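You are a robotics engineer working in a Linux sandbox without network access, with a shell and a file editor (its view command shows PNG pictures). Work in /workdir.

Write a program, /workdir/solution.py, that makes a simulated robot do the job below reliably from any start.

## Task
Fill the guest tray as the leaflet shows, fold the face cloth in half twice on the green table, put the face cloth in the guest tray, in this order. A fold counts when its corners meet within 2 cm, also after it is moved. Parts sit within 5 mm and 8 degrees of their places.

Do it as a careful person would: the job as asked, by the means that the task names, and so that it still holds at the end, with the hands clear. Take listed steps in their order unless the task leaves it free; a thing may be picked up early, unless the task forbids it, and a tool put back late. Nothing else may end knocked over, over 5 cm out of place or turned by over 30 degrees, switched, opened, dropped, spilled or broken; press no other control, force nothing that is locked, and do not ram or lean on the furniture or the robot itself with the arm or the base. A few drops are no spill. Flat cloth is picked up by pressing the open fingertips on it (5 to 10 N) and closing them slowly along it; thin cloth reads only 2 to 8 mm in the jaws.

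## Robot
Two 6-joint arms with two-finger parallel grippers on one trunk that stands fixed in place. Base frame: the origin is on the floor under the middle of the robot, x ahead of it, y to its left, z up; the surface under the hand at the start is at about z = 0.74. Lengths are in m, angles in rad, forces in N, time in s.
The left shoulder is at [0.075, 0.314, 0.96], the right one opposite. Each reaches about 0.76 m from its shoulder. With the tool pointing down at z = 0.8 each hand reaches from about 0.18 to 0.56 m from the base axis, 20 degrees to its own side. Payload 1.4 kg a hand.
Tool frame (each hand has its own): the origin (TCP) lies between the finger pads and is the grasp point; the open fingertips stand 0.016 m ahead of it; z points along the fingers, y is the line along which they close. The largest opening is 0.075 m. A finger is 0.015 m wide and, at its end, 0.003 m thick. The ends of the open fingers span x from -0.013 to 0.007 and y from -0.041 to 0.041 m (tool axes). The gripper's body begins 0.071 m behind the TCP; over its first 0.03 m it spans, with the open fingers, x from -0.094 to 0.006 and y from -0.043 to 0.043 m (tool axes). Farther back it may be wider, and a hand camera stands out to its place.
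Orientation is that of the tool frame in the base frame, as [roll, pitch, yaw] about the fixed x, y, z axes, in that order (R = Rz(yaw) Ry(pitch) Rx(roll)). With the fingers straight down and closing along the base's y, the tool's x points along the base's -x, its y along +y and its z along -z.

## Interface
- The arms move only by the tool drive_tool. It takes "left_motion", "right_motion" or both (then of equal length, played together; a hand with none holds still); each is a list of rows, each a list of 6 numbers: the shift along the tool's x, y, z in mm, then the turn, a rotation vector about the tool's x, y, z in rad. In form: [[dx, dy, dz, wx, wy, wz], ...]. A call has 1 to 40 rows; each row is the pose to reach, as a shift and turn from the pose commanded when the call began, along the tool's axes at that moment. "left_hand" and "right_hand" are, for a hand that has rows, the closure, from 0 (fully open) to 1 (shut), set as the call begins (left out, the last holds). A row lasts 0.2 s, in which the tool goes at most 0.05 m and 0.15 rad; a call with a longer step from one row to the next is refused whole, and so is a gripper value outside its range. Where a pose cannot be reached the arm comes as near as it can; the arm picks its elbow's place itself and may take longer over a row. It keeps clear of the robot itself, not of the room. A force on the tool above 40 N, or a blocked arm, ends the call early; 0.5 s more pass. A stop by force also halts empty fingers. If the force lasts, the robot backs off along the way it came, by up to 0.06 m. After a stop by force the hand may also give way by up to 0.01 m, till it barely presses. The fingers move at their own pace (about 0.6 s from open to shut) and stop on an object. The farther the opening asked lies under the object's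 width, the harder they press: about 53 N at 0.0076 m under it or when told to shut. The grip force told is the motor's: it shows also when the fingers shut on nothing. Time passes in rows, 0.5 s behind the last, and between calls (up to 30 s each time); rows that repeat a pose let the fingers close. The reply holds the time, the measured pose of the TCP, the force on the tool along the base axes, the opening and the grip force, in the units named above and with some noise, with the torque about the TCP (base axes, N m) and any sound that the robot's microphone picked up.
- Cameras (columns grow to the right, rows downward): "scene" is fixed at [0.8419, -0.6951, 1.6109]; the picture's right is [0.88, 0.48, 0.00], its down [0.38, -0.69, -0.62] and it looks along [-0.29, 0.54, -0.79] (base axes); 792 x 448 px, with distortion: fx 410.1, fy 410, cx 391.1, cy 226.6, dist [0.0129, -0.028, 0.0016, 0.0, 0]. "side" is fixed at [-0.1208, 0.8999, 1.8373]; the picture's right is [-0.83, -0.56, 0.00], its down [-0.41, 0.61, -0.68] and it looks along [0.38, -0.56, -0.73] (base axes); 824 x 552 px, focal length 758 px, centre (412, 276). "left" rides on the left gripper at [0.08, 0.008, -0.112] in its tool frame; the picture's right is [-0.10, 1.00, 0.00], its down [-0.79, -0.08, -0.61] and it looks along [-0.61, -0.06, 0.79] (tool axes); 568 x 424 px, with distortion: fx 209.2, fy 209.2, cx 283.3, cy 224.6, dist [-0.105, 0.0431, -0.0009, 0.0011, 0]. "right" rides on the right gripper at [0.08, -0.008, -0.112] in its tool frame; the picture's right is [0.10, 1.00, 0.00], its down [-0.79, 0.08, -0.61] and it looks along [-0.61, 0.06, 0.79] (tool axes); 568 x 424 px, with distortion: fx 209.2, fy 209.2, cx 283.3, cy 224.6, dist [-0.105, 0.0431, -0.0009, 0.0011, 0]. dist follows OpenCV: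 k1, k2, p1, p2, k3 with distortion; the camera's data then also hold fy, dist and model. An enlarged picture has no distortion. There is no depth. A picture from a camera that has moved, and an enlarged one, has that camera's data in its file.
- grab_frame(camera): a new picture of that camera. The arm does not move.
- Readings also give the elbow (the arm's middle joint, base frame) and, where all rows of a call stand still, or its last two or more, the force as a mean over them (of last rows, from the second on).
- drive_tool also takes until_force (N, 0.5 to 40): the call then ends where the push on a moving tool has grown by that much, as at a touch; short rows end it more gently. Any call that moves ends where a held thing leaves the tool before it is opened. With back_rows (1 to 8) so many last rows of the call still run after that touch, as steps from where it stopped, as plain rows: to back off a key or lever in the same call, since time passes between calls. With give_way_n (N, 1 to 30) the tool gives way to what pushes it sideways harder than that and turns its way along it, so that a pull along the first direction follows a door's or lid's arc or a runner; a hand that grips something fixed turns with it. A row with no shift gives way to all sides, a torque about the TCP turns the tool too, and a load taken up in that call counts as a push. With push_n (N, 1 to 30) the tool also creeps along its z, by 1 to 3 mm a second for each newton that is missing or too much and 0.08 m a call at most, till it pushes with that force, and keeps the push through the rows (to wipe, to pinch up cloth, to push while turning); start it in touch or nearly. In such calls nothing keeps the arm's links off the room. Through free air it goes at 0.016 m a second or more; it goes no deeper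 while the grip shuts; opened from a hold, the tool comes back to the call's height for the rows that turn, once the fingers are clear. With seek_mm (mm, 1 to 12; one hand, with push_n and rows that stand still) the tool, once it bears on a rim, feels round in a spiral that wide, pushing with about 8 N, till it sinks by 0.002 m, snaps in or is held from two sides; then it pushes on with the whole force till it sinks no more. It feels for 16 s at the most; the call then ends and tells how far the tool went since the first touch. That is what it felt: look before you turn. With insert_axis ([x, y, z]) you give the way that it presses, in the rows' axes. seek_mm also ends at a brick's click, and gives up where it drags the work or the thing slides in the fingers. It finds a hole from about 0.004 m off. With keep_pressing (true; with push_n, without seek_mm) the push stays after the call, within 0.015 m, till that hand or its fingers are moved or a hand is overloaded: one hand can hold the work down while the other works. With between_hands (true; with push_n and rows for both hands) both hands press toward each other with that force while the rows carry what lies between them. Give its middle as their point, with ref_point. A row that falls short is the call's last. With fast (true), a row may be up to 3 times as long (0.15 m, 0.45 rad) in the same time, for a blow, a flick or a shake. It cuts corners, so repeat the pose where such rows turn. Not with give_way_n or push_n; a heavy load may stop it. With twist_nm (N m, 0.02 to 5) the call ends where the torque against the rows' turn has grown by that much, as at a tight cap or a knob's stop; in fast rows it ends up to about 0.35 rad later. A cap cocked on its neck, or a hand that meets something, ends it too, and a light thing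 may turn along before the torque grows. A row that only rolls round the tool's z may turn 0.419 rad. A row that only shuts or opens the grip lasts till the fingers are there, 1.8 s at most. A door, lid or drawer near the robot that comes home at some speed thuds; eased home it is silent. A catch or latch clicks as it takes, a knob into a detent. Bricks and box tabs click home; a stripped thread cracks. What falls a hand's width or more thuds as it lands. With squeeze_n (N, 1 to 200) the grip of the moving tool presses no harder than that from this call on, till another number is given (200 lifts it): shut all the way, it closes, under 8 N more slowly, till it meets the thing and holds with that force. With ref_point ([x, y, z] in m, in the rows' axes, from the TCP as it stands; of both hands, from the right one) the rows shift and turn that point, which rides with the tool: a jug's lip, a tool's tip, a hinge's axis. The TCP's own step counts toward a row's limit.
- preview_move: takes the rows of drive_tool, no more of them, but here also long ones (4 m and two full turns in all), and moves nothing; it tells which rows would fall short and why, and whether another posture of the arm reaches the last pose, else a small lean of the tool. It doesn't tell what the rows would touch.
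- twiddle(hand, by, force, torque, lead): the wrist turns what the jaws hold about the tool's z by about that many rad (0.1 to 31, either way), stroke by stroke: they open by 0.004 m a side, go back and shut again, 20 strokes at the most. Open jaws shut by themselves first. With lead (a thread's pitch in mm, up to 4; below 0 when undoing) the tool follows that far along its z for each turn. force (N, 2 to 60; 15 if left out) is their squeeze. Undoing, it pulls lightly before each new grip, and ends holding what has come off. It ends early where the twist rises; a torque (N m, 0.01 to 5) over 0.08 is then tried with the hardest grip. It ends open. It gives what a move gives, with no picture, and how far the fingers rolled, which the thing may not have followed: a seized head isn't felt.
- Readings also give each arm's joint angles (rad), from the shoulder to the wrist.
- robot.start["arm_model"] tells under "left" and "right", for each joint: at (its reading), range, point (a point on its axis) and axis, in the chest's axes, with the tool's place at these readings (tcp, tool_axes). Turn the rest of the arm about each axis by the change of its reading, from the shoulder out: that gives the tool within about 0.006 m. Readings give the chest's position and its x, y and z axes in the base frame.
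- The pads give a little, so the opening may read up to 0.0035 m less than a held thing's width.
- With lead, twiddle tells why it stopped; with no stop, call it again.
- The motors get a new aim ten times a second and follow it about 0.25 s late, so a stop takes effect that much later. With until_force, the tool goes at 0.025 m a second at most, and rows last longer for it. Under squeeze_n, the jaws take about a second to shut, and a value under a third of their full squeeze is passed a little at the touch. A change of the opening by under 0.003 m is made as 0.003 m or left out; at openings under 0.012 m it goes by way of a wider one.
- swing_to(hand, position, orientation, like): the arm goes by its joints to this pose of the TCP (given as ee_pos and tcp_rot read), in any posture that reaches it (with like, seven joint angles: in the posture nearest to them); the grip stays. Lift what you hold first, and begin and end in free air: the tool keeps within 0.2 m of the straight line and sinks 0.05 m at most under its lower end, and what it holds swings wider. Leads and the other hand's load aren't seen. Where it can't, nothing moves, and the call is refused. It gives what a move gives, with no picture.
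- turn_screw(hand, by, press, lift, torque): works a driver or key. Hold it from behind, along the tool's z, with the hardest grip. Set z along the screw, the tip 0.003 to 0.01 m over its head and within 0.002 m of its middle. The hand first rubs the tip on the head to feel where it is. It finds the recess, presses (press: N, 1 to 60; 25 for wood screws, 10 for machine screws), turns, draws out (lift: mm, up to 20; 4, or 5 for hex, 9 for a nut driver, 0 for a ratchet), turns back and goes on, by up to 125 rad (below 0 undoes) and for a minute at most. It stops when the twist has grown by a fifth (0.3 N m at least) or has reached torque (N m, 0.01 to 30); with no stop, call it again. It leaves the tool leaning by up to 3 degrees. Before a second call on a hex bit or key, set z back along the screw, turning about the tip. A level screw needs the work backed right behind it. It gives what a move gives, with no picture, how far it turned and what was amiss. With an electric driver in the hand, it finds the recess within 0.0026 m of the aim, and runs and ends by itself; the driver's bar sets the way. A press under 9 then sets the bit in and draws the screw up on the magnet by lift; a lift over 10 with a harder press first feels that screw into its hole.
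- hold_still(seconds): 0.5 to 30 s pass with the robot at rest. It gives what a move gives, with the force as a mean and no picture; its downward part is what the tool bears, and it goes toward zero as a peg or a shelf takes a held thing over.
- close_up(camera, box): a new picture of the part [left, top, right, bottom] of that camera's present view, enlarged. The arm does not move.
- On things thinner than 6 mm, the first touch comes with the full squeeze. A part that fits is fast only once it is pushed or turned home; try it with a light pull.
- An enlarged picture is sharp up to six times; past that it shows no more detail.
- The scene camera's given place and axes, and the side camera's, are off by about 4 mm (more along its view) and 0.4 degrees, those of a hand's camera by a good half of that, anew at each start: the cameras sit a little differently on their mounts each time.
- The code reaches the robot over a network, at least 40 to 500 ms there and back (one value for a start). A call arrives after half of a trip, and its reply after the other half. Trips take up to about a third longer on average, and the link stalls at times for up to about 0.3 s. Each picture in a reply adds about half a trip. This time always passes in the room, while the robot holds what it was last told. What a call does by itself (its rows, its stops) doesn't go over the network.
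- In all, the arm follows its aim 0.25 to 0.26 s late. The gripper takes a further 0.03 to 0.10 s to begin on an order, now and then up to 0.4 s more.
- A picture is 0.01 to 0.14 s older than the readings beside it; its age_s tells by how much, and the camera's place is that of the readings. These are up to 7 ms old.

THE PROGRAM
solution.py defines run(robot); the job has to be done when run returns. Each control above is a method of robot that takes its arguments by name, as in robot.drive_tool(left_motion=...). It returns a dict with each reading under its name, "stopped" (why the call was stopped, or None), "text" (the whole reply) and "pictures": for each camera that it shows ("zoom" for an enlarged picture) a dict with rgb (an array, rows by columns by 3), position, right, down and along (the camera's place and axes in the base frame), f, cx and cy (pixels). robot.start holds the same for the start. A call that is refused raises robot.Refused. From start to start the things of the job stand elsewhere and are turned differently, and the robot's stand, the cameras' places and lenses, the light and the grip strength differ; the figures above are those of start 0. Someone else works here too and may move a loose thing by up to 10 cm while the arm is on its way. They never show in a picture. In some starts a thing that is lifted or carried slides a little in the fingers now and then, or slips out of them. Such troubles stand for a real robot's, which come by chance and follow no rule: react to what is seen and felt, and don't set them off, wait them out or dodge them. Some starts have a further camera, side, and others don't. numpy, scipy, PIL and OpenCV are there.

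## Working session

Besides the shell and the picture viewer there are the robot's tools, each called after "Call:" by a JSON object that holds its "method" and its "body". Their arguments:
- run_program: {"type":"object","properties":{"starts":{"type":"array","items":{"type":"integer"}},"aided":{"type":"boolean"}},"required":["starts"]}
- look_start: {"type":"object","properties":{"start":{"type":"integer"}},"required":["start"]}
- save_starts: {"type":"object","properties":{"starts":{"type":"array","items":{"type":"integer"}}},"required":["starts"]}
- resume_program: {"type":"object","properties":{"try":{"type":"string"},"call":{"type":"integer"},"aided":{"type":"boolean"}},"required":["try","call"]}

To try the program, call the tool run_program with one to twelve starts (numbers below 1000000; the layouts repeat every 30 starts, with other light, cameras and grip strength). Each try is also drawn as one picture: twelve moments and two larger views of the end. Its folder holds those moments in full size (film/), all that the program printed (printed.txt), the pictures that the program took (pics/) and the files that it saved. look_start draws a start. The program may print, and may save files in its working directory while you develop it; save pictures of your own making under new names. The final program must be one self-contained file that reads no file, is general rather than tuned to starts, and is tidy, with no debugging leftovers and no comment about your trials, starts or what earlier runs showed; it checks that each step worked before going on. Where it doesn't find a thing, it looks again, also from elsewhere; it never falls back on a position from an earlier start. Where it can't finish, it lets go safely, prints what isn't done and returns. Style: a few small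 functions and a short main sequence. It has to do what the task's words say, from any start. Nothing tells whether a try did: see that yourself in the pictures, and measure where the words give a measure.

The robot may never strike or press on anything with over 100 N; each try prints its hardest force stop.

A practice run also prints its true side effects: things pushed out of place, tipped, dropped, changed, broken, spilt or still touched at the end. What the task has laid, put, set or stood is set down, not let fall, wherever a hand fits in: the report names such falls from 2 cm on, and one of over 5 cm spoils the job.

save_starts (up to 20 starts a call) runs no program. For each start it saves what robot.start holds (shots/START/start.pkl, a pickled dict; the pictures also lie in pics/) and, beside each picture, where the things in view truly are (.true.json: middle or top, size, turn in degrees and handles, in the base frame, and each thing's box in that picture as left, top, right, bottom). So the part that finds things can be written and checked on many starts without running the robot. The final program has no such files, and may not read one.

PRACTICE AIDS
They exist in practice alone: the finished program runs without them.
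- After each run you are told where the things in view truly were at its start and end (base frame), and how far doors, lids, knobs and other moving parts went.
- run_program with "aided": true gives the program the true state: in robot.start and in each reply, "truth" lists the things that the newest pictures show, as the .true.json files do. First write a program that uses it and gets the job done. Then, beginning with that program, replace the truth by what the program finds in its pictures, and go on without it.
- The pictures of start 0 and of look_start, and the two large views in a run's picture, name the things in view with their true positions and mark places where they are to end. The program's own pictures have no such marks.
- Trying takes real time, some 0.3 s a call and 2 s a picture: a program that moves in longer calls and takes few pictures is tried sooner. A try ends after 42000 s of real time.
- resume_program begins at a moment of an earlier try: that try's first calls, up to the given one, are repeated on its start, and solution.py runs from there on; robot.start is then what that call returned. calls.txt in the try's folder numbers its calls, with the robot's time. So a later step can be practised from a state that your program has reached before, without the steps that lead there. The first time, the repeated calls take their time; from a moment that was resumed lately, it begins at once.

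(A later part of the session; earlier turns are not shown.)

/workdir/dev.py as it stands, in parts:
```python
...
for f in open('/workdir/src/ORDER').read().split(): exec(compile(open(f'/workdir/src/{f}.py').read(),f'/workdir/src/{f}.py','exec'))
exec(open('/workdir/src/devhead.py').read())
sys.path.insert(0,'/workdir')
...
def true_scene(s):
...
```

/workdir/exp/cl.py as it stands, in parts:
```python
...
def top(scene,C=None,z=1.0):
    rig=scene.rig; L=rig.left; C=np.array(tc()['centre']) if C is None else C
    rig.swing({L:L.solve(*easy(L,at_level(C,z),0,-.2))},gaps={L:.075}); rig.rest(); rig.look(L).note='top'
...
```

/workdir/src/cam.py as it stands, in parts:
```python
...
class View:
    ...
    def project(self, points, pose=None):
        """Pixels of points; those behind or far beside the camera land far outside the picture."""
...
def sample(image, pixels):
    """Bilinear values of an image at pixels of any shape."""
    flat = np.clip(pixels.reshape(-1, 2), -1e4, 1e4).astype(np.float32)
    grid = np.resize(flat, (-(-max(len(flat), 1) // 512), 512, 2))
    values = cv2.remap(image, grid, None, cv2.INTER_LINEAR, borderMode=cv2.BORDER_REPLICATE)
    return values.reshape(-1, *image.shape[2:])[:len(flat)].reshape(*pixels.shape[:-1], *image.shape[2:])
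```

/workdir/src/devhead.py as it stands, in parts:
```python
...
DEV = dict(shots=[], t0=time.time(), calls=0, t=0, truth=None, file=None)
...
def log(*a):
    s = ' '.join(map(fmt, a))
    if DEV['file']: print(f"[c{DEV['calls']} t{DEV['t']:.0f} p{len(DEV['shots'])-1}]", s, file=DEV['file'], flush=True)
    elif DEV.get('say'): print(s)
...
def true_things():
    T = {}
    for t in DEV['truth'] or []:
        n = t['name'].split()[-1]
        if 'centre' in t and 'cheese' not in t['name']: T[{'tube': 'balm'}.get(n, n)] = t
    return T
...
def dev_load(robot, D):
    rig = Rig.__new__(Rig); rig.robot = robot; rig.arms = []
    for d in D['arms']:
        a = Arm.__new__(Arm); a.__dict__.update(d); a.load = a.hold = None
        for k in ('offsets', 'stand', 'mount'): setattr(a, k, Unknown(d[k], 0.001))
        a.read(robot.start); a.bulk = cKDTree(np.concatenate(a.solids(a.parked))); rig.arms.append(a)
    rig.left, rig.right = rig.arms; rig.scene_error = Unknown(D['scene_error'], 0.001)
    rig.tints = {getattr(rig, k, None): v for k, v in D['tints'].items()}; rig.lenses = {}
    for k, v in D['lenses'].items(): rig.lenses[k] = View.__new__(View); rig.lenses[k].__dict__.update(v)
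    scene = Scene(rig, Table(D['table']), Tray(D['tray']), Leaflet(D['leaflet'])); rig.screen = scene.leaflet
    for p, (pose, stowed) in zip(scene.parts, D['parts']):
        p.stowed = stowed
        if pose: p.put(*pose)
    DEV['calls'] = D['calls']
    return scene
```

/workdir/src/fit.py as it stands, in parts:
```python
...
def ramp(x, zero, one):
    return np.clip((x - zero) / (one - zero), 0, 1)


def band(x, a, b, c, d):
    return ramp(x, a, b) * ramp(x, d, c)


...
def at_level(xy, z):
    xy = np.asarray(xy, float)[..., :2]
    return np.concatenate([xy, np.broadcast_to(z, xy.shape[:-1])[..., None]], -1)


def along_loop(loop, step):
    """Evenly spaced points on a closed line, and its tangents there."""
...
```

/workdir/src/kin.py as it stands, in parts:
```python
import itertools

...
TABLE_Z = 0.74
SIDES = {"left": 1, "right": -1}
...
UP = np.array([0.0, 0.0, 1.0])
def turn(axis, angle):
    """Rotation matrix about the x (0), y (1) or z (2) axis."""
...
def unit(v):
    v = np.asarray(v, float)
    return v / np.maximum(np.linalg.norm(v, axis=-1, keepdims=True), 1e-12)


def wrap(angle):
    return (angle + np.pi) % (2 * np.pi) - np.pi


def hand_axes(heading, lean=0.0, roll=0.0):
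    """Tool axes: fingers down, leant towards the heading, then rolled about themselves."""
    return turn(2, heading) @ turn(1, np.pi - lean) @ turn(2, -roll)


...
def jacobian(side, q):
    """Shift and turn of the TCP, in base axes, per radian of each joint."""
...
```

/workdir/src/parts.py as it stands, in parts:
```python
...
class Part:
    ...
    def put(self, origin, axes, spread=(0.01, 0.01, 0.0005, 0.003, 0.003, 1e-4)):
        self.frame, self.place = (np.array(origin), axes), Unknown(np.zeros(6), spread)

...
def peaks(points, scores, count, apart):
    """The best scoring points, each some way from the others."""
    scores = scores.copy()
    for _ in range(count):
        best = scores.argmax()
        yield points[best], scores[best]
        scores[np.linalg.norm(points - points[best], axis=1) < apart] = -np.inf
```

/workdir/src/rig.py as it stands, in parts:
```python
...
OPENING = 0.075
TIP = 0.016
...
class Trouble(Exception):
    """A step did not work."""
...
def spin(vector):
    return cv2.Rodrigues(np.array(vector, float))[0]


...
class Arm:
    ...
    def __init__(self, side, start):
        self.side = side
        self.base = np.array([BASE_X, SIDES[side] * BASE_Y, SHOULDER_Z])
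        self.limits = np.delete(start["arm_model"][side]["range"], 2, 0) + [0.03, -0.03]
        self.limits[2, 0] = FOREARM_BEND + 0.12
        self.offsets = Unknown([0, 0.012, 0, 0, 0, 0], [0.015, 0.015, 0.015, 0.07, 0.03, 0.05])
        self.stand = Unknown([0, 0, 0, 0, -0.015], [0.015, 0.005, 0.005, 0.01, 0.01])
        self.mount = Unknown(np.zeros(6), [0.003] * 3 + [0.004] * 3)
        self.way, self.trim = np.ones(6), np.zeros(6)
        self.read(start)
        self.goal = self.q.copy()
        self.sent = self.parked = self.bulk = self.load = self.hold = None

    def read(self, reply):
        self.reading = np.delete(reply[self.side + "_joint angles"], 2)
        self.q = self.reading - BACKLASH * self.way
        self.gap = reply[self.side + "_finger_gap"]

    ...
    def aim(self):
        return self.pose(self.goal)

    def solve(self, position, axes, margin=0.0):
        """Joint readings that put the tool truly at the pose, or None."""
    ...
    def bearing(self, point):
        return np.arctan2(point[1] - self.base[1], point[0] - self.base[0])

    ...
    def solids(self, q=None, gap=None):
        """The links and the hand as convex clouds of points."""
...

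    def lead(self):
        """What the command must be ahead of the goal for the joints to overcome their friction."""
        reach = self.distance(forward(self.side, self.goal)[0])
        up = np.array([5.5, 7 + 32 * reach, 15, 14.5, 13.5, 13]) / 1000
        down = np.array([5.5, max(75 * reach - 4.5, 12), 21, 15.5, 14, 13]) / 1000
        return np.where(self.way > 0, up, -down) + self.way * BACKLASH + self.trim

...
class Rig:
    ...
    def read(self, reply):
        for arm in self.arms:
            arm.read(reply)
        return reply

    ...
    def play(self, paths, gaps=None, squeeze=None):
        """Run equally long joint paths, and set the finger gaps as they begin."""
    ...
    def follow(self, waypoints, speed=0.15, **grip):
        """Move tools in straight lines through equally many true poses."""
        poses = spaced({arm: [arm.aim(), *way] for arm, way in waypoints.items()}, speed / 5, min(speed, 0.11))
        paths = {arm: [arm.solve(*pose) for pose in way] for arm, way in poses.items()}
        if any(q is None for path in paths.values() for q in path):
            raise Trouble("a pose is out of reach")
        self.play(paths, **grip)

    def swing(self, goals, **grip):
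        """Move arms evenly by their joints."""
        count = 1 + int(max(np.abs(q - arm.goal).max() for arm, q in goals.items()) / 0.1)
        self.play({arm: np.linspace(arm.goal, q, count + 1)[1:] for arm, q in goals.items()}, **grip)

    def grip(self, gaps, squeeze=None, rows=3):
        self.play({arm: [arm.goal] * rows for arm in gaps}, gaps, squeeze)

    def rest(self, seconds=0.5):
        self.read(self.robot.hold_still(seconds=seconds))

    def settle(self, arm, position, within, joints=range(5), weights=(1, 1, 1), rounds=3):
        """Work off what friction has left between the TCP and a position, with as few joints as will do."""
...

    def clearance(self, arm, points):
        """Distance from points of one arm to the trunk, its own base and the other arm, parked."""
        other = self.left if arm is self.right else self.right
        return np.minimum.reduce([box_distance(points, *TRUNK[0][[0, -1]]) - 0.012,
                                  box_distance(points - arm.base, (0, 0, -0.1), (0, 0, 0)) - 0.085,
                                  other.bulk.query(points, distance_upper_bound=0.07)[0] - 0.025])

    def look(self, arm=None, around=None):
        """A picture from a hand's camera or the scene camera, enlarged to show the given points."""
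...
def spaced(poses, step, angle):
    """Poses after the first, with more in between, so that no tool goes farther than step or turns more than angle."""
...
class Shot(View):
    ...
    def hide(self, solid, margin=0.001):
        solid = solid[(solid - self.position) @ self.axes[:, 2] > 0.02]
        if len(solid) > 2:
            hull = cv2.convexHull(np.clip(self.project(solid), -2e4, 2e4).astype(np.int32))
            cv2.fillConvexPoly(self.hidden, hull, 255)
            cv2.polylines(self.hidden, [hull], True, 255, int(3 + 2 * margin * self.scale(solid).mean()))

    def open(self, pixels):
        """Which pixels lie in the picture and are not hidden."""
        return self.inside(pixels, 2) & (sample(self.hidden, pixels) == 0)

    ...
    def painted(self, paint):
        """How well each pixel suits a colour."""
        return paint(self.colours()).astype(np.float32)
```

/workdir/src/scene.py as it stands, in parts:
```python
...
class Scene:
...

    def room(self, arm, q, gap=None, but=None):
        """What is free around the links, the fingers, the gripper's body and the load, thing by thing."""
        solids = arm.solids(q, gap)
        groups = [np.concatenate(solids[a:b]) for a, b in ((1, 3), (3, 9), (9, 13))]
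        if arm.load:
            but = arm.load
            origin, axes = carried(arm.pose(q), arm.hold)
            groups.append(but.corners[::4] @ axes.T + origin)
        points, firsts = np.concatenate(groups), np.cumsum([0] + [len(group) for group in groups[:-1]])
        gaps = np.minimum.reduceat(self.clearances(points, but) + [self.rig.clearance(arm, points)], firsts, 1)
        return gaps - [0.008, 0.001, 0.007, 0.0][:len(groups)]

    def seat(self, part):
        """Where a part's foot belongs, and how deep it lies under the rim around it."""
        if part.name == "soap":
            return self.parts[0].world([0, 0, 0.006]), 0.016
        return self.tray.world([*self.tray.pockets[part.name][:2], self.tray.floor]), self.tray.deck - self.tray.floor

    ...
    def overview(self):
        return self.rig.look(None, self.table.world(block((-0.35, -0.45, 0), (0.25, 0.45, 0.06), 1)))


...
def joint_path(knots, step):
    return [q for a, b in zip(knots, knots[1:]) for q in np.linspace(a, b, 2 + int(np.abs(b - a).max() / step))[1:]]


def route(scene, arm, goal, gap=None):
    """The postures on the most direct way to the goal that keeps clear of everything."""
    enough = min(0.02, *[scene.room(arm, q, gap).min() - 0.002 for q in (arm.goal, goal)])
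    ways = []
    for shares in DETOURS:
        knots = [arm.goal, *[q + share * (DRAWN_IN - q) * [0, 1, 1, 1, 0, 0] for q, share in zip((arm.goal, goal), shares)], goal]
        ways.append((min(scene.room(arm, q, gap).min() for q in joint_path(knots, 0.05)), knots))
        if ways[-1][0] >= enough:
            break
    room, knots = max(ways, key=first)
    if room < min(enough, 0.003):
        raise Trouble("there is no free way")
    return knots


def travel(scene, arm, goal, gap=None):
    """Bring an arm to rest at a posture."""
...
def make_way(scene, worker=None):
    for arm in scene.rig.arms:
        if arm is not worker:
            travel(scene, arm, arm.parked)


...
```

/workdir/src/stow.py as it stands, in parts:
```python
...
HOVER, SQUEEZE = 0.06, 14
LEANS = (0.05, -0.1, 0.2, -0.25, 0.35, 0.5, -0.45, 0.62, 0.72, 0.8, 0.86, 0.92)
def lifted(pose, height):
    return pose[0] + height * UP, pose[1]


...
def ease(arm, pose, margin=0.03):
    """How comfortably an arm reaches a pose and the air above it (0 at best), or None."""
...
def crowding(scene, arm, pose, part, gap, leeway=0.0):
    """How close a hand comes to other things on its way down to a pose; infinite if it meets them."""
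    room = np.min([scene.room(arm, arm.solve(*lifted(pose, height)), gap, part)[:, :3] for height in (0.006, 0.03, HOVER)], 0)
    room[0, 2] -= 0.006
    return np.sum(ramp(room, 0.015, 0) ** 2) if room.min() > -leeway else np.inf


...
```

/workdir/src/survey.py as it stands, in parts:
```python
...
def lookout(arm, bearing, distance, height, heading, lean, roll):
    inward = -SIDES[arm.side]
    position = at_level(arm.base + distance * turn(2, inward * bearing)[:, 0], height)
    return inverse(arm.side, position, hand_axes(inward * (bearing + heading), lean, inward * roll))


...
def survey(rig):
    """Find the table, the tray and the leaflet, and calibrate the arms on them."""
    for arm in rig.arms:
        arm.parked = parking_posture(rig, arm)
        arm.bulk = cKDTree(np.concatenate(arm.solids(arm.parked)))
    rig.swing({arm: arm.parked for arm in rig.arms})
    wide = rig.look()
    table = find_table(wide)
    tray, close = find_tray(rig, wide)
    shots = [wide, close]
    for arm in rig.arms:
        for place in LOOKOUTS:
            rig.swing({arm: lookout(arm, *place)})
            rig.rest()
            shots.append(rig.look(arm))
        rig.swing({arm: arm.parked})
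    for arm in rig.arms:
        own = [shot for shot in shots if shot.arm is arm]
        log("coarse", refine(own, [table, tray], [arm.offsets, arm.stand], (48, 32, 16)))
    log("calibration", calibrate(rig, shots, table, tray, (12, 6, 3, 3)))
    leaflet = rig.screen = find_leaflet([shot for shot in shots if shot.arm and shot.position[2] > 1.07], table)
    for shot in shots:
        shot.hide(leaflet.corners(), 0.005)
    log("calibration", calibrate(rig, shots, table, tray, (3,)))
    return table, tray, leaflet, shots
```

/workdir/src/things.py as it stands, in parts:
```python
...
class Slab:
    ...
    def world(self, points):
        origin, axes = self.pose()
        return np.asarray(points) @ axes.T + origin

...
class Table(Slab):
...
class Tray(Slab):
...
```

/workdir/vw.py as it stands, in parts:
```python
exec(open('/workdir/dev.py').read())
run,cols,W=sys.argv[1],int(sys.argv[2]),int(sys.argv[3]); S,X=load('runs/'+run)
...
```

```bash
cd /workdir && python3 - <<'E'
import re
def sub(f,a,b):
    s=open(f).read(); assert a in s,(f,a); open(f,'w').write(s.replace(a,b))
sub('src/rig.py','''    def clearance(self, arm, points):
        """Distance from points of one arm to the trunk, its own base and the other arm, parked."""
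        other = self.left if arm is self.right else self.right
''','''    def other(self, arm):
        return self.left if arm is self.right else self.right

    def clearance(self, arm, points, neighbour=None):
        """Distance from points of one arm to the trunk, its own base and the other arm, parked unless given."""
''')
sub('src/rig.py','other.bulk.query(','(neighbour or self.other(arm).parked_bulk).query(')
sub('src/rig.py','self.parked = self.bulk =','self.parked = self.parked_bulk =')
sub('src/rig.py','''    def lead(self):''','''    def bulk(self, q):
        return cKDTree(np.concatenate(self.solids(q)))

    def lead(self):''')
sub('src/survey.py','arm.bulk = cKDTree(np.concatenate(arm.solids(arm.parked)))','arm.parked_bulk = arm.bulk(arm.parked)')
sub('src/devhead.py','a.bulk = cKDTree(np.concatenate(a.solids(a.parked)))','a.parked_bulk = a.bulk(a.parked)')
sub('src/scene.py','def room(self, arm, q, gap=None, but=None):','def room(self, arm, q, gap=None, but=None, neighbour=None):')
sub('src/scene.py','self.rig.clearance(arm, points)]','self.rig.clearance(arm, points, neighbour)]')
sub('src/scene.py','''    enough = min(0.02, *[scene.room(arm, q, gap).min() - 0.002 for q in (arm.goal, goal)])
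''','''    def room(postures):
        return min(scene.room(arm, q, gap, neighbour=neighbour).min() for q in postures)
    other = scene.rig.other(arm)
    neighbour = other.bulk(other.goal)
    enough = min(0.02, room([arm.goal, goal]) - 0.002)
''')
sub('src/scene.py','ways.append((min(scene.room(arm, q, gap).min() for q in joint_path(knots, 0.05)), knots))','ways.append((room(joint_path(knots, 0.05)), knots))')
sub('src/scene.py','''    room, knots = max(ways, key=first)
    if room < min''','''    least, knots = max(ways, key=first)
    if least < min''')
E
cat > src/outline.py <<'E'


# ------------------------------------------------------- the cloth's outline

SIDE, CELL = 0.3, 0.002
CLOTH_LOOKOUTS = {"left": (0.25, 0.3, 1.0, 0, -0.15, 0), "right": (0.9, 0.32, 1.0, 0, 0.05, 0)}


def is_purple(c):
    blueness = c[..., 1] + 0.5 * np.minimum(c[..., 0], 0.3) - 0.1 * np.clip(c[..., 2], -1.5, 0.5)
    return ramp(blueness, 0.3, 0.54) * band(c[..., 0], 0.03, 0.1, 0.5, 0.65)


def cloth_outline(scene, shots, height):
    """The outline, anticlockwise, of what looks like cloth at this height in every shot that sees it."""
    spans = [np.arange(-size / 2 - 0.04, size / 2 + 0.04, CELL) for size in scene.table.size]
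    cells = scene.table.world(at_level(np.stack(np.meshgrid(*spans), -1), height))
    votes = np.full(cells.shape[:2], 2.0, np.float32)
    for shot in shots:
        if shot.position[0] > scene.leaflet.place.value[0]:
            shot.hide(scene.leaflet.corners(), 0.008)
        pixels = shot.project(cells)
        votes = np.where(shot.open(pixels), np.minimum(votes, sample(shot.painted(is_purple), pixels)), votes)
    mask = cv2.GaussianBlur(votes % 2, (0, 0), 1.0) > 0.5
    loops = cv2.findContours(mask.astype(np.uint8), cv2.RETR_EXTERNAL, cv2.CHAIN_APPROX_NONE)[0]
    if max(map(cv2.contourArea, loops), default=0) < 0.06 * (SIDE / CELL) ** 2:
        raise Trouble("the cloth is not found")
    loop = max(loops, key=cv2.contourArea)[::-1, 0]
    return along_loop(cells[loop[:, 1], loop[:, 0], :2], CELL)[0]


def see_cloth(scene, height=0.003):
    """The cloth's outline from the scene camera and from both hands."""
    rig = scene.rig
    make_way(scene)
    shots = [scene.overview()]
    rig.swing({arm: lookout(arm, *CLOTH_LOOKOUTS[arm.side]) for arm in rig.arms}, gaps={arm: 0.0 for arm in rig.arms})
    rig.rest()
    shots += [rig.look(arm) for arm in rig.arms]
    rig.swing({arm: arm.parked for arm in rig.arms})
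    outline = cloth_outline(scene, shots, height)
    dev_outline(outline, "seen")
    return outline


def share_open(outline):
    return cv2.contourArea(outline.astype(np.float32)) / SIDE ** 2


def leftwards(way):
    return np.asarray(way)[..., 1::-1] * [-1, 1]


def angle_of(way):
    return np.arctan2(way[..., 1], way[..., 0])


def nearest(outline, point):
    return outline[np.linalg.norm(outline - point, axis=1).argmin()]


def quadrangle(outline):
    """Where the four straight sides of an outline meet, anticlockwise from the near right."""
    corners = cv2.boxPoints(cv2.minAreaRect(outline.astype(np.float32))).astype(float)
    normals = unit(leftwards(np.roll(corners, -1, 0) - corners))
    offsets = np.sum(normals * corners, 1)
    for width in (0.012, 0.006, 0.004):
        misses = outline @ normals.T - offsets
        for i in range(4):
            weights = (np.abs(misses).argmin(1) == i) / (1 + (misses[:, i] / width) ** 2) ** 2 + 1e-9
            normal = np.linalg.eigh(np.cov(outline.T, aweights=weights))[1][:, 0]
            if abs(normal @ normals[i]) > 0.9:
                normals[i] = normal * np.sign(normal @ normals[i])
            offsets[i] = np.average(outline @ normals[i], weights=weights)
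    corners = np.array([np.linalg.solve(normals[[i - 1, i]], offsets[[i - 1, i]]) for i in range(4)])
    return np.roll(corners, -corners.sum(1).argmin(), 0)


def side_lengths(corners):
    return np.linalg.norm(np.roll(corners, -1, 0) - corners, axis=1)


def shortfalls(outline, corners):
    """How far the outline stays from each corner."""
    return np.array([np.linalg.norm(nearest(outline, corner) - corner) for corner in corners])


def straight_edges(outline):
    """The ends of the outline's long straight stretches, and how much each end looks like a corner of the cloth."""
    def bend(reach):
        ahead, behind = (np.roll(outline, int(k * reach / CELL), 0) - outline for k in (-1, 1))
        return wrap(angle_of(ahead) - angle_of(-behind))
    wide, sharp = bend(0.05), bend(0.016)
    likeness = band(wide, 1.0, 1.4, 1.8, 2.3) * ramp(sharp, 0.7, 1.2)
    ends = np.flatnonzero((sharp + wide == ndimage.maximum_filter1d(sharp + wide, 25, mode="wrap")) & (sharp + wide > 0.7))
    ends = np.r_[ends, np.flatnonzero((wide == ndimage.minimum_filter1d(wide, 25, mode="wrap")) & (wide < -0.5))]
    for i, j in itertools.permutations(ends, 2):
        stretch = np.roll(outline, -i, 0)[:(j - i) % len(outline) + 1]
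        length = np.linalg.norm(stretch[-1] - stretch[0])
        bulge = np.abs((stretch - stretch[0]) @ leftwards(unit(stretch[-1] - stretch[0]))).max()
        if 0.13 < length < SIDE + 0.015 and bulge < 0.008 + 0.04 * length:
            yield outline[[i, j]], likeness[[i, j]]
E
cat > src/handle.py <<'E'


# -------------------------------------------------------- handling the cloth

TOE = np.array([0.002, 0.0, TIP])
STIFFNESS = np.array([90, 90, 90, 18, 14, 14])
NIP_SQUEEZE, WIDEST_ROLL = 25, 1.8


def tips_at(spot, height, axes):
    """The tool's pose that has the fingertips at a height over a spot of the table."""
    return at_level(spot, TABLE_Z + height) - axes @ TOE, axes


def tips(pose):
    return pose[0] + pose[1] @ TOE


def shifted(pose, way):
    return pose[0] + at_level(way, 0.0), pose[1]


def reaching(arm, spot, height, heading):
    """The tool's pose over a spot, rolled towards a heading and leant outwards no more than it has to be."""
    roll = np.clip(heading - arm.bearing(spot), -WIDEST_ROLL, WIDEST_ROLL)
    for lean in sorted(np.arange(-0.6, 1.7, 0.04), key=abs):
        pose = tips_at(spot, height, hand_axes(arm.bearing(spot), lean, roll))
        if arm.solve(*pose, 0.12) is not None:
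            return pose
    raise Trouble("a pose is out of reach")


def heading_of(arm, pose):
    """Where the hand's camera faces, as an angle near the arm's bearing."""
    return arm.bearing(pose[0]) + wrap(angle_of(pose[1][:, 1]) - np.pi / 2 - arm.bearing(pose[0]))


def footings(scene, arm, spot, across, gap):
    """The rating and the tool's pose for each way round that the fingertips can stand level on a spot."""
    for heading in angle_of(across) + np.array([np.pi / 2, -np.pi / 2]):
        poses = {lean: tips_at(spot, 0, hand_axes(heading, lean)) for lean in LEANS}
        rated = [(e - lean ** 2, pose) for lean, pose in poses.items() if (e := ease(arm, pose, 0.05)) is not None]
        if rated:
            rating, pose = max(rated, key=first)
            rating -= crowding(scene, arm, lifted(pose, 0.003), None, gap)
            if rating > -np.inf:
                yield rating, pose


def is_free(scene, ways):
    """Whether the arms can go through equally many poses together and meet nothing but the table top."""
    ways = spaced({arm: [way[0], *way] for arm, way in ways.items()}, 0.05, 0.2)
    paths = {arm: [arm.solve(*pose, 0.01) for pose in way] for arm, way in ways.items()}
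    if any(q is None for path in paths.values() for q in path):
        return False
    for arm, path in paths.items():
        other = scene.rig.other(arm)
        for i, q in enumerate(path):
            room = scene.room(arm, q, 0.03, neighbour=other.bulk(paths[other][i]) if other in paths else None)
            room[0, 1] = np.inf
            if room.min() < 0:
                return False
    return True


def pressing(arm, pose, force):
    """The posture to aim at for the fingertips to press down with a force at this pose."""
    q = arm.solve(*pose)
    if q is None:
        raise Trouble("a pose is out of reach")
    levers = jacobian(arm.side, q)
    lift = levers[2] + np.cross(levers[3:].T, pose[1] @ TOE)[:, 2]
    return np.clip(q - force * lift / STIFFNESS, *arm.limits.T)


def touch_down(scene, poses, gap, force):
    """Press the fingertips on the cloth at poses on the table; gives the poses at which they have met it."""
    rig = scene.rig
    for arm, pose in poses.items():
        travel(scene, arm, arm.solve(*lifted(pose, HOVER)), max(gap, 1e-4))
    rig.follow({arm: [lifted(pose, 0.03)] * 3 for arm, pose in poses.items()}, 0.07)
    for arm, pose in poses.items():
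        rig.settle(arm, lifted(pose, 0.03)[0], 0.0025, weights=(1, 1, 0.2), rounds=2)
    rig.follow({arm: [lifted(arm.aim(), -0.03)] * 2 for arm in poses}, 0.06)
    poses = {arm: lifted(pose, arm.pose()[0][2] - pose[0][2] - 0.002) for arm, pose in poses.items()}
    rig.play({arm: [pressing(arm, pose, share * force) for share in (0.5, 1, 1)] for arm, pose in poses.items()})
    log("pressed", [((tips(pose) - TABLE_Z * UP) * 1000, (tips(arm.pose()) - tips(pose)) * 1000, DEV["last"][arm.side + "_wrist_force"]) for arm, pose in poses.items()])
    return poses


def rub(scene, poses, shifts, force, rows, **grip):
    """Move pressing fingertips evenly along the table."""
    shares = [*np.linspace(0, 1, rows + 1)[1:], 1, 1]
    scene.rig.play({arm: [pressing(arm, shifted(pose, share * shifts[arm]), force) for share in shares]
                    for arm, pose in poses.items()}, **grip)
    return {arm: shifted(pose, shifts[arm]) for arm, pose in poses.items()}


def nip(scene, poses, shifts, gap, force=6):
    """Pinch up the cloth; the hands shift as they close, for one finger to stay where it is."""
    poses = touch_down(scene, poses, gap, force)
    poses = rub(scene, poses, shifts, force, 4, gaps={arm: 0.0 for arm in poses}, squeeze=NIP_SQUEEZE)
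    log("shut", [(arm.gap * 1000, (tips(arm.pose()) - tips(pose)) * 1000) for arm, pose in poses.items()])
    carry(scene, {arm: [lifted(pose, 0.005), lifted(pose, 0.025)] for arm, pose in poses.items()})


def carry(scene, ways, speed=0.14):
    """Move the hands that hold the cloth."""
    scene.rig.follow(ways, speed)
    if min(arm.gap for arm in ways) < 0.0007:
        raise Trouble("the cloth is not in the fingers")


def lift_off(scene, arms):
    scene.rig.follow({arm: [lifted(arm.pose(), 0.015), reaching(arm, tips(arm.pose()), 0.09, heading_of(arm, arm.pose()))]
                      for arm in arms}, 0.1)


def release(scene, arms):
    scene.rig.grip({arm: 0.04 for arm in arms})
    lift_off(scene, arms)


def best_footing(scene, spot, across, gap, shift):
    """The arm and the tool's pose that are best for pressing on a spot and moving on from there."""
    options = [(rating, arm, pose) for arm in scene.rig.arms for rating, pose in footings(scene, arm, spot, across, gap)
               if is_free(scene, {arm: [pose, shifted(pose, shift), lifted(shifted(pose, shift), 0.03)]})]
    if not options:
        raise Trouble("the cloth is out of reach")
    return max(options, key=first)[1:]


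def smooth_out(scene, spot, way):
    """Hold the cloth down at a spot with one finger while the other strokes it the given way."""
    arm, pose = best_footing(scene, spot, way, OPENING, way * OPENING / 2)
    tilted = tips_at(spot, 0, spin(at_level(leftwards(way), 0.0) * -0.05) @ pose[1])
    poses = touch_down(scene, {arm: tilted}, 0, 3)
    for gap in np.linspace(0, OPENING, 4)[1:]:
        poses = rub(scene, poses, {arm: way * OPENING / 6}, 3, 1, gaps={arm: gap})
    lift_off(scene, [arm])
E
cat > src/spread.py <<'E'


# ------------------------------------------------------- spreading the cloth

# How far the hands have gone and how high they are while they lay a hanging cloth down.
LAYING = np.array([(0, 0.33), (0.03, 0.265), (0.11, 0.19), (0.2, 0.11), (0.25, 0.065), (0.295, 0.025), (0.33, 0.009)])


def work_place(scene):
    """The middle of the near edge of a free square beside the tray."""
    beside = scene.tray.world(Tray.corners)[:, 1].max() + 0.045 + SIDE / 2
    return np.array([max(scene.table.place.value[0] - Table.size[0] / 2 + 0.015, 0.25), max(beside, 0.12)])


def corner_nips(scene, arm, corner, along, inward, gap, bite):
    """The rating, the tool's pose, the closing shift and the point that is held, for each way to pinch a corner."""
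    diagonal = unit(along + inward)
    for across, merit in ((diagonal, 0.5), (along, 0), (inward, 0)):
        held = corner + bite * unit(across + diagonal)
        for rating, pose in footings(scene, arm, held - across * gap / 2, across, gap):
            yield rating + merit, pose, across * 0.4 * gap, held


def laying_ways(scene, nips, span, outwards):
    """The poses that take two pinched points up, square them to the robot and lay the cloth down behind them."""
    left, right = (nips[arm][3] for arm in scene.rig.arms)
    start = work_place(scene)
    start[0] = max(start[0] - 0.04, 0.25) if outwards else start[0] + 0.015 + LAYING[-1, 0]
    swerve = wrap(np.pi / 2 - angle_of(left - right))
    stages = [(share, start, height) for share, height in ((0, 0.1), (0.25, 0.22), (0.5, 0.29), (0.75, 0.33))]
    stages += [(1, start + [gone if outwards else -gone, 0], height) for gone, height in LAYING]
    ways = {}
    for arm, (_, pose, shift, _) in nips.items():
        ways[arm] = [lifted(shifted(pose, shift), 0.03)]
        for share, goal, height in stages:
            half = SIDES[arm.side] * (share * span * unit(left - right) + (1 - share) * (left - right)) / 2
            spot = share * goal + (1 - share) * (left + right) / 2 + turn(2, share * swerve)[:2, :2] @ half
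            ways[arm].append(reaching(arm, spot, height, heading_of(arm, pose) + share * swerve))
    return ways


def plan_laying(scene, ends, gap, bite, turn_over=False, whole=False):
    """The pinches at the ends of an edge and the ways on from there, or None."""
    along = unit(ends[1] - ends[0])
    options = []
    for arms in (scene.rig.arms, scene.rig.arms[::-1]):
        swerve = wrap(-SIDES[arms[0].side] * np.pi / 2 - angle_of(along))
        choices = [list(corner_nips(scene, arm, end, sign * along, leftwards(along), gap, bite))
                   for arm, end, sign in zip(arms, ends, (1, -1))] if abs(swerve) < 2.1 else [[]]
        for pair in itertools.product(*choices):
            twists = [abs(heading_of(arm, n[1]) + swerve - arm.bearing(work_place(scene) + [0.15, 0])) for arm, n in zip(arms, pair)]
            rating = pair[0][0] + pair[1][0] - np.sum(ramp(np.array(twists), 1.4, 3)) * 2
            options.append((rating, dict(zip(arms, pair)), (arms[0] is scene.rig.right) != turn_over))
    for _, nips, outwards in sorted(options, key=first, reverse=True):
        span = np.linalg.norm(np.subtract(*[n[3] for n in nips.values()]))
        span += SIDE - 0.004 - np.linalg.norm(ends[1] - ends[0]) if whole else 0
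        with contextlib.suppress(Trouble):
            if is_free(scene, {arm: [n[1], lifted(n[1], HOVER)] for arm, n in nips.items()}):
                ways = laying_ways(scene, nips, span, outwards)
                if is_free(scene, ways):
                    log("laying", ends, "outwards", outwards, "span", span, [(arm.side, n[0], n[2]) for arm, n in nips.items()])
                    return nips, ways
    return None


def take_edge(scene, nips, gap):
    nip(scene, {arm: n[1] for arm, n in nips.items()}, {arm: n[2] for arm, n in nips.items()}, gap)


def lay_by_edge(scene, outline, corners, last, turn_over):
    """Lift the cloth by the likeliest of its own edges and lay it down; gives where it was let go, or None."""
    rated = []
    for ends, likeness in straight_edges(outline):
        length = np.linalg.norm(ends[1] - ends[0])
        known = [any(np.linalg.norm(end - corner) < 0.05 for corner in corners) for end in ends]
        again = len(last) == 2 and shortfalls(ends, last).max() < 0.06
        rated.append((length + 0.08 * likeness.sum() + 0.1 * any(known) - 0.3 * again, ends, length > 0.26 and likeness.min() > 0.3))
    log("edges", [(r, e) for r, e, _ in sorted(rated, key=first, reverse=True)[:3]])
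    for rating, ends, whole in sorted(rated, key=first, reverse=True)[:3]:
        plan = rating > 0.24 and plan_laying(scene, ends, 0.044, 0.03, turn_over, whole)
        if plan:
            dev_mark(ends)
            take_edge(scene, plan[0], 0.044)
            carry(scene, plan[1])
            release(scene, scene.rig.arms)
            return [tips(way[-1])[:2] for way in plan[1].values()]
    return None


def lay_by_tip(scene, outline):
    """Hang the cloth from an outlying point and lay it down with its lowest corner trailing; gives where it was let go."""
    arm, middle, gap = scene.rig.left, outline.mean(0), 0.044
    start, end = work_place(scene) + [[0.02, -0.14], [0.3, 0.2]]
    for tip, _ in peaks(outline, np.linalg.norm(outline - middle, axis=1), 6, 0.05):
        inward = unit(middle - tip)
        sides = unit(inward - leftwards(inward)), unit(inward + leftwards(inward))
        for _, pose, shift, held in sorted(corner_nips(scene, arm, tip, *sides, gap, 0.03), key=first, reverse=True):
            stages = [(held, 0.1), ((held + start) / 2, 0.33), (start, 0.43)]
            stages += [(start + share * (end - start), height) for share, height in ((0.2, 0.34), (0.55, 0.18), (0.9, 0.03), (1, 0.012))]
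            roll = heading_of(arm, pose) - arm.bearing(held)
            try:
                way = [reaching(arm, spot, height, arm.bearing(spot) + roll) for spot, height in stages]
            except Trouble:
                continue
            if is_free(scene, {arm: [lifted(pose, 0.03), *way]}):
                dev_mark([tip])
                nip(scene, {arm: pose}, {arm: shift}, gap)
                carry(scene, {arm: way}, 0.18)
                release(scene, [arm])
                return [end]
    raise Trouble("the cloth is out of reach")


def spread(scene):
    """Lay the cloth out flat; gives its corners."""
    last, corners, best, idle, smoothed = [], [], 0, 0, 0
    for _ in range(20):
        outline = see_cloth(scene)
        square, share = quadrangle(outline), share_open(outline)
        short = shortfalls(outline, square)
        squarish = np.abs(side_lengths(square) - SIDE).max() < 0.025 and share > 0.85
        log("open", share, side_lengths(square), short)
        if squarish and short.max() < 0.011:
            return square
        if squarish and short.max() < 0.05 and smoothed < 3:
            corner = square[short.argmax()]
            way = unit(corner - nearest(outline, corner))
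            dev_mark([corner - way * (2 * short.max() + 0.015), corner])
            smooth_out(scene, corner - way * (2 * short.max() + 0.015), way)
            smoothed += 1
            continue
        best, idle = (share, 0) if share > best + 0.04 else (best, idle + 1)
        if len(last) == 1:
            corners = [outline[np.linalg.norm(outline - last[0], axis=1).argmax()]]
        laid = last and idle < 3 and lay_by_edge(scene, outline, corners, last, smoothed > 1)
        if not laid:
            laid, best = lay_by_tip(scene, outline), 0
        last, corners, smoothed = laid, laid, 0
    raise Trouble("the cloth does not come to lie flat")
E
sed -i 's/^import itertools/import contextlib\nimport itertools/' src/kin.py
cat >> src/devhead.py <<'E'
def dev_cloth():
    c = true_things().get('cloth')
    return c and [(np.array(c['own_corners']) * 1000 - [0, 0, 740]).round().astype(int).tolist(), c['lies_open']]
def dev_outline(outline, note):
    if DEV['file']:
        DEV['shots'][-1].note = note; DEV['shots'][-1].hands = DEV['outline'] = dict(outline=outline, marks=[]); log(note, dev_cloth())
def dev_mark(points):
    if DEV['file']: DEV['outline']['marks'] = np.array(points)
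E
echo "kin cam rig fit things parts survey scene stow outline handle spread" > src/ORDER
cat > /tmp/t.py <<'E'
exec(open('/workdir/dev.py').read())
DEV['say']=0
for s in range(30):
    sc=true_scene(s); sc.heap=None
    for a in sc.rig.arms: a.parked_bulk=a.bulk(a.parked)
    for p in sc.parts: p.put(sc.seat(p)[0],np.eye(3)); p.stowed=True
    w=work_place(sc); Q=w+np.array([[0,-.15],[.3,-.15],[.3,.15],[0,.15]]); t=time.time(); out=[]
    for e,to in ((Q[[3,0]],0),(Q[[3,0]],1),(Q[[0,1]],0),(Q[[1,2]],0),(Q[[2,3]],0),(np.array([Q[0]+[.05,.15],Q[0]+[.05,0]]),0),(np.array([Q[0]+[.05,.03],Q[0]+[.2,.03]]),0)):
        P=plan_laying(sc,e,.044,.03,to); out.append('-' if not P else '%.1f'%sum(n[0] for n in P[0].values()))
    print(s,w.round(2),*out,round(time.time()-t))
E
python3 /tmp/t.py
```

```text
0 [0.28 0.16] 0.5 0.5 - -0.2 - - - 1
1 [0.25 0.12] 0.4 0.4 - 0.1 - - - 1
2 [0.28 0.19] 0.5 0.5 - -0.2 - - - 1
3 [0.28 0.12] 0.4 0.4 - -0.0 - - - 1
4 [0.25 0.12] 0.4 0.4 - 0.1 - - - 1
5 [0.28 0.12] 0.4 0.4 - -0.0 - - - 1
6 [0.33 0.18] 0.5 0.5 - -0.9 - - - 1
7 [0.28 0.15] 0.5 0.5 - -0.2 - - - 1
8 [0.33 0.12] 0.5 0.5 - -0.6 - - - 1
9 [0.25 0.14] 0.1 0.1 -1.1 0.1 - - - 1
10 [0.28 0.12] 0.4 0.4 - -0.0 - - - 1
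11 [0.25 0.23] 0.2 - - - - - - 2
12 [0.25 0.14] 0.1 0.1 -1.1 0.1 - - - 1
13 [0.28 0.12] 0.4 0.4 - -0.0 - - - 1
14 [0.25 0.12] 0.4 0.4 - 0.1 - - - 1
15 [0.28 0.2 ] 0.5 0.5 - -0.3 - - - 1
16 [0.25 0.12] 0.4 0.4 - 0.1 - - - 1
17 [0.33 0.12] 0.5 0.5 - -0.7 - - - 1
18 [0.25 0.12] 0.4 0.4 - 0.1 - - - 1
19 [0.25 0.12] 0.4 0.4 - 0.1 - - - 1
20 [0.33 0.23] 0.5 0.5 - - - - - 1
21 [0.28 0.12] 0.4 0.4 - -0.0 - - - 1
22 [0.28 0.14] 0.4 0.4 - -0.1 - - - 1
23 [0.25 0.12] 0.4 0.4 - 0.1 - - - 1
24 [0.25 0.16] 0.2 0.2 - 0.1 - - - 1
25 [0.28 0.12] 0.4 0.4 - -0.0 - - - 1
26 [0.25 0.13] 0.1 0.1 - 0.1 - - - 1
27 [0.28 0.13] 0.4 0.4 - -0.0 - - - 1
28 [0.25 0.21] 0.2 0.2 - -0.1 - - - 1
29 [0.25 0.12] 0.4 0.4 - 0.1 - - - 1
```

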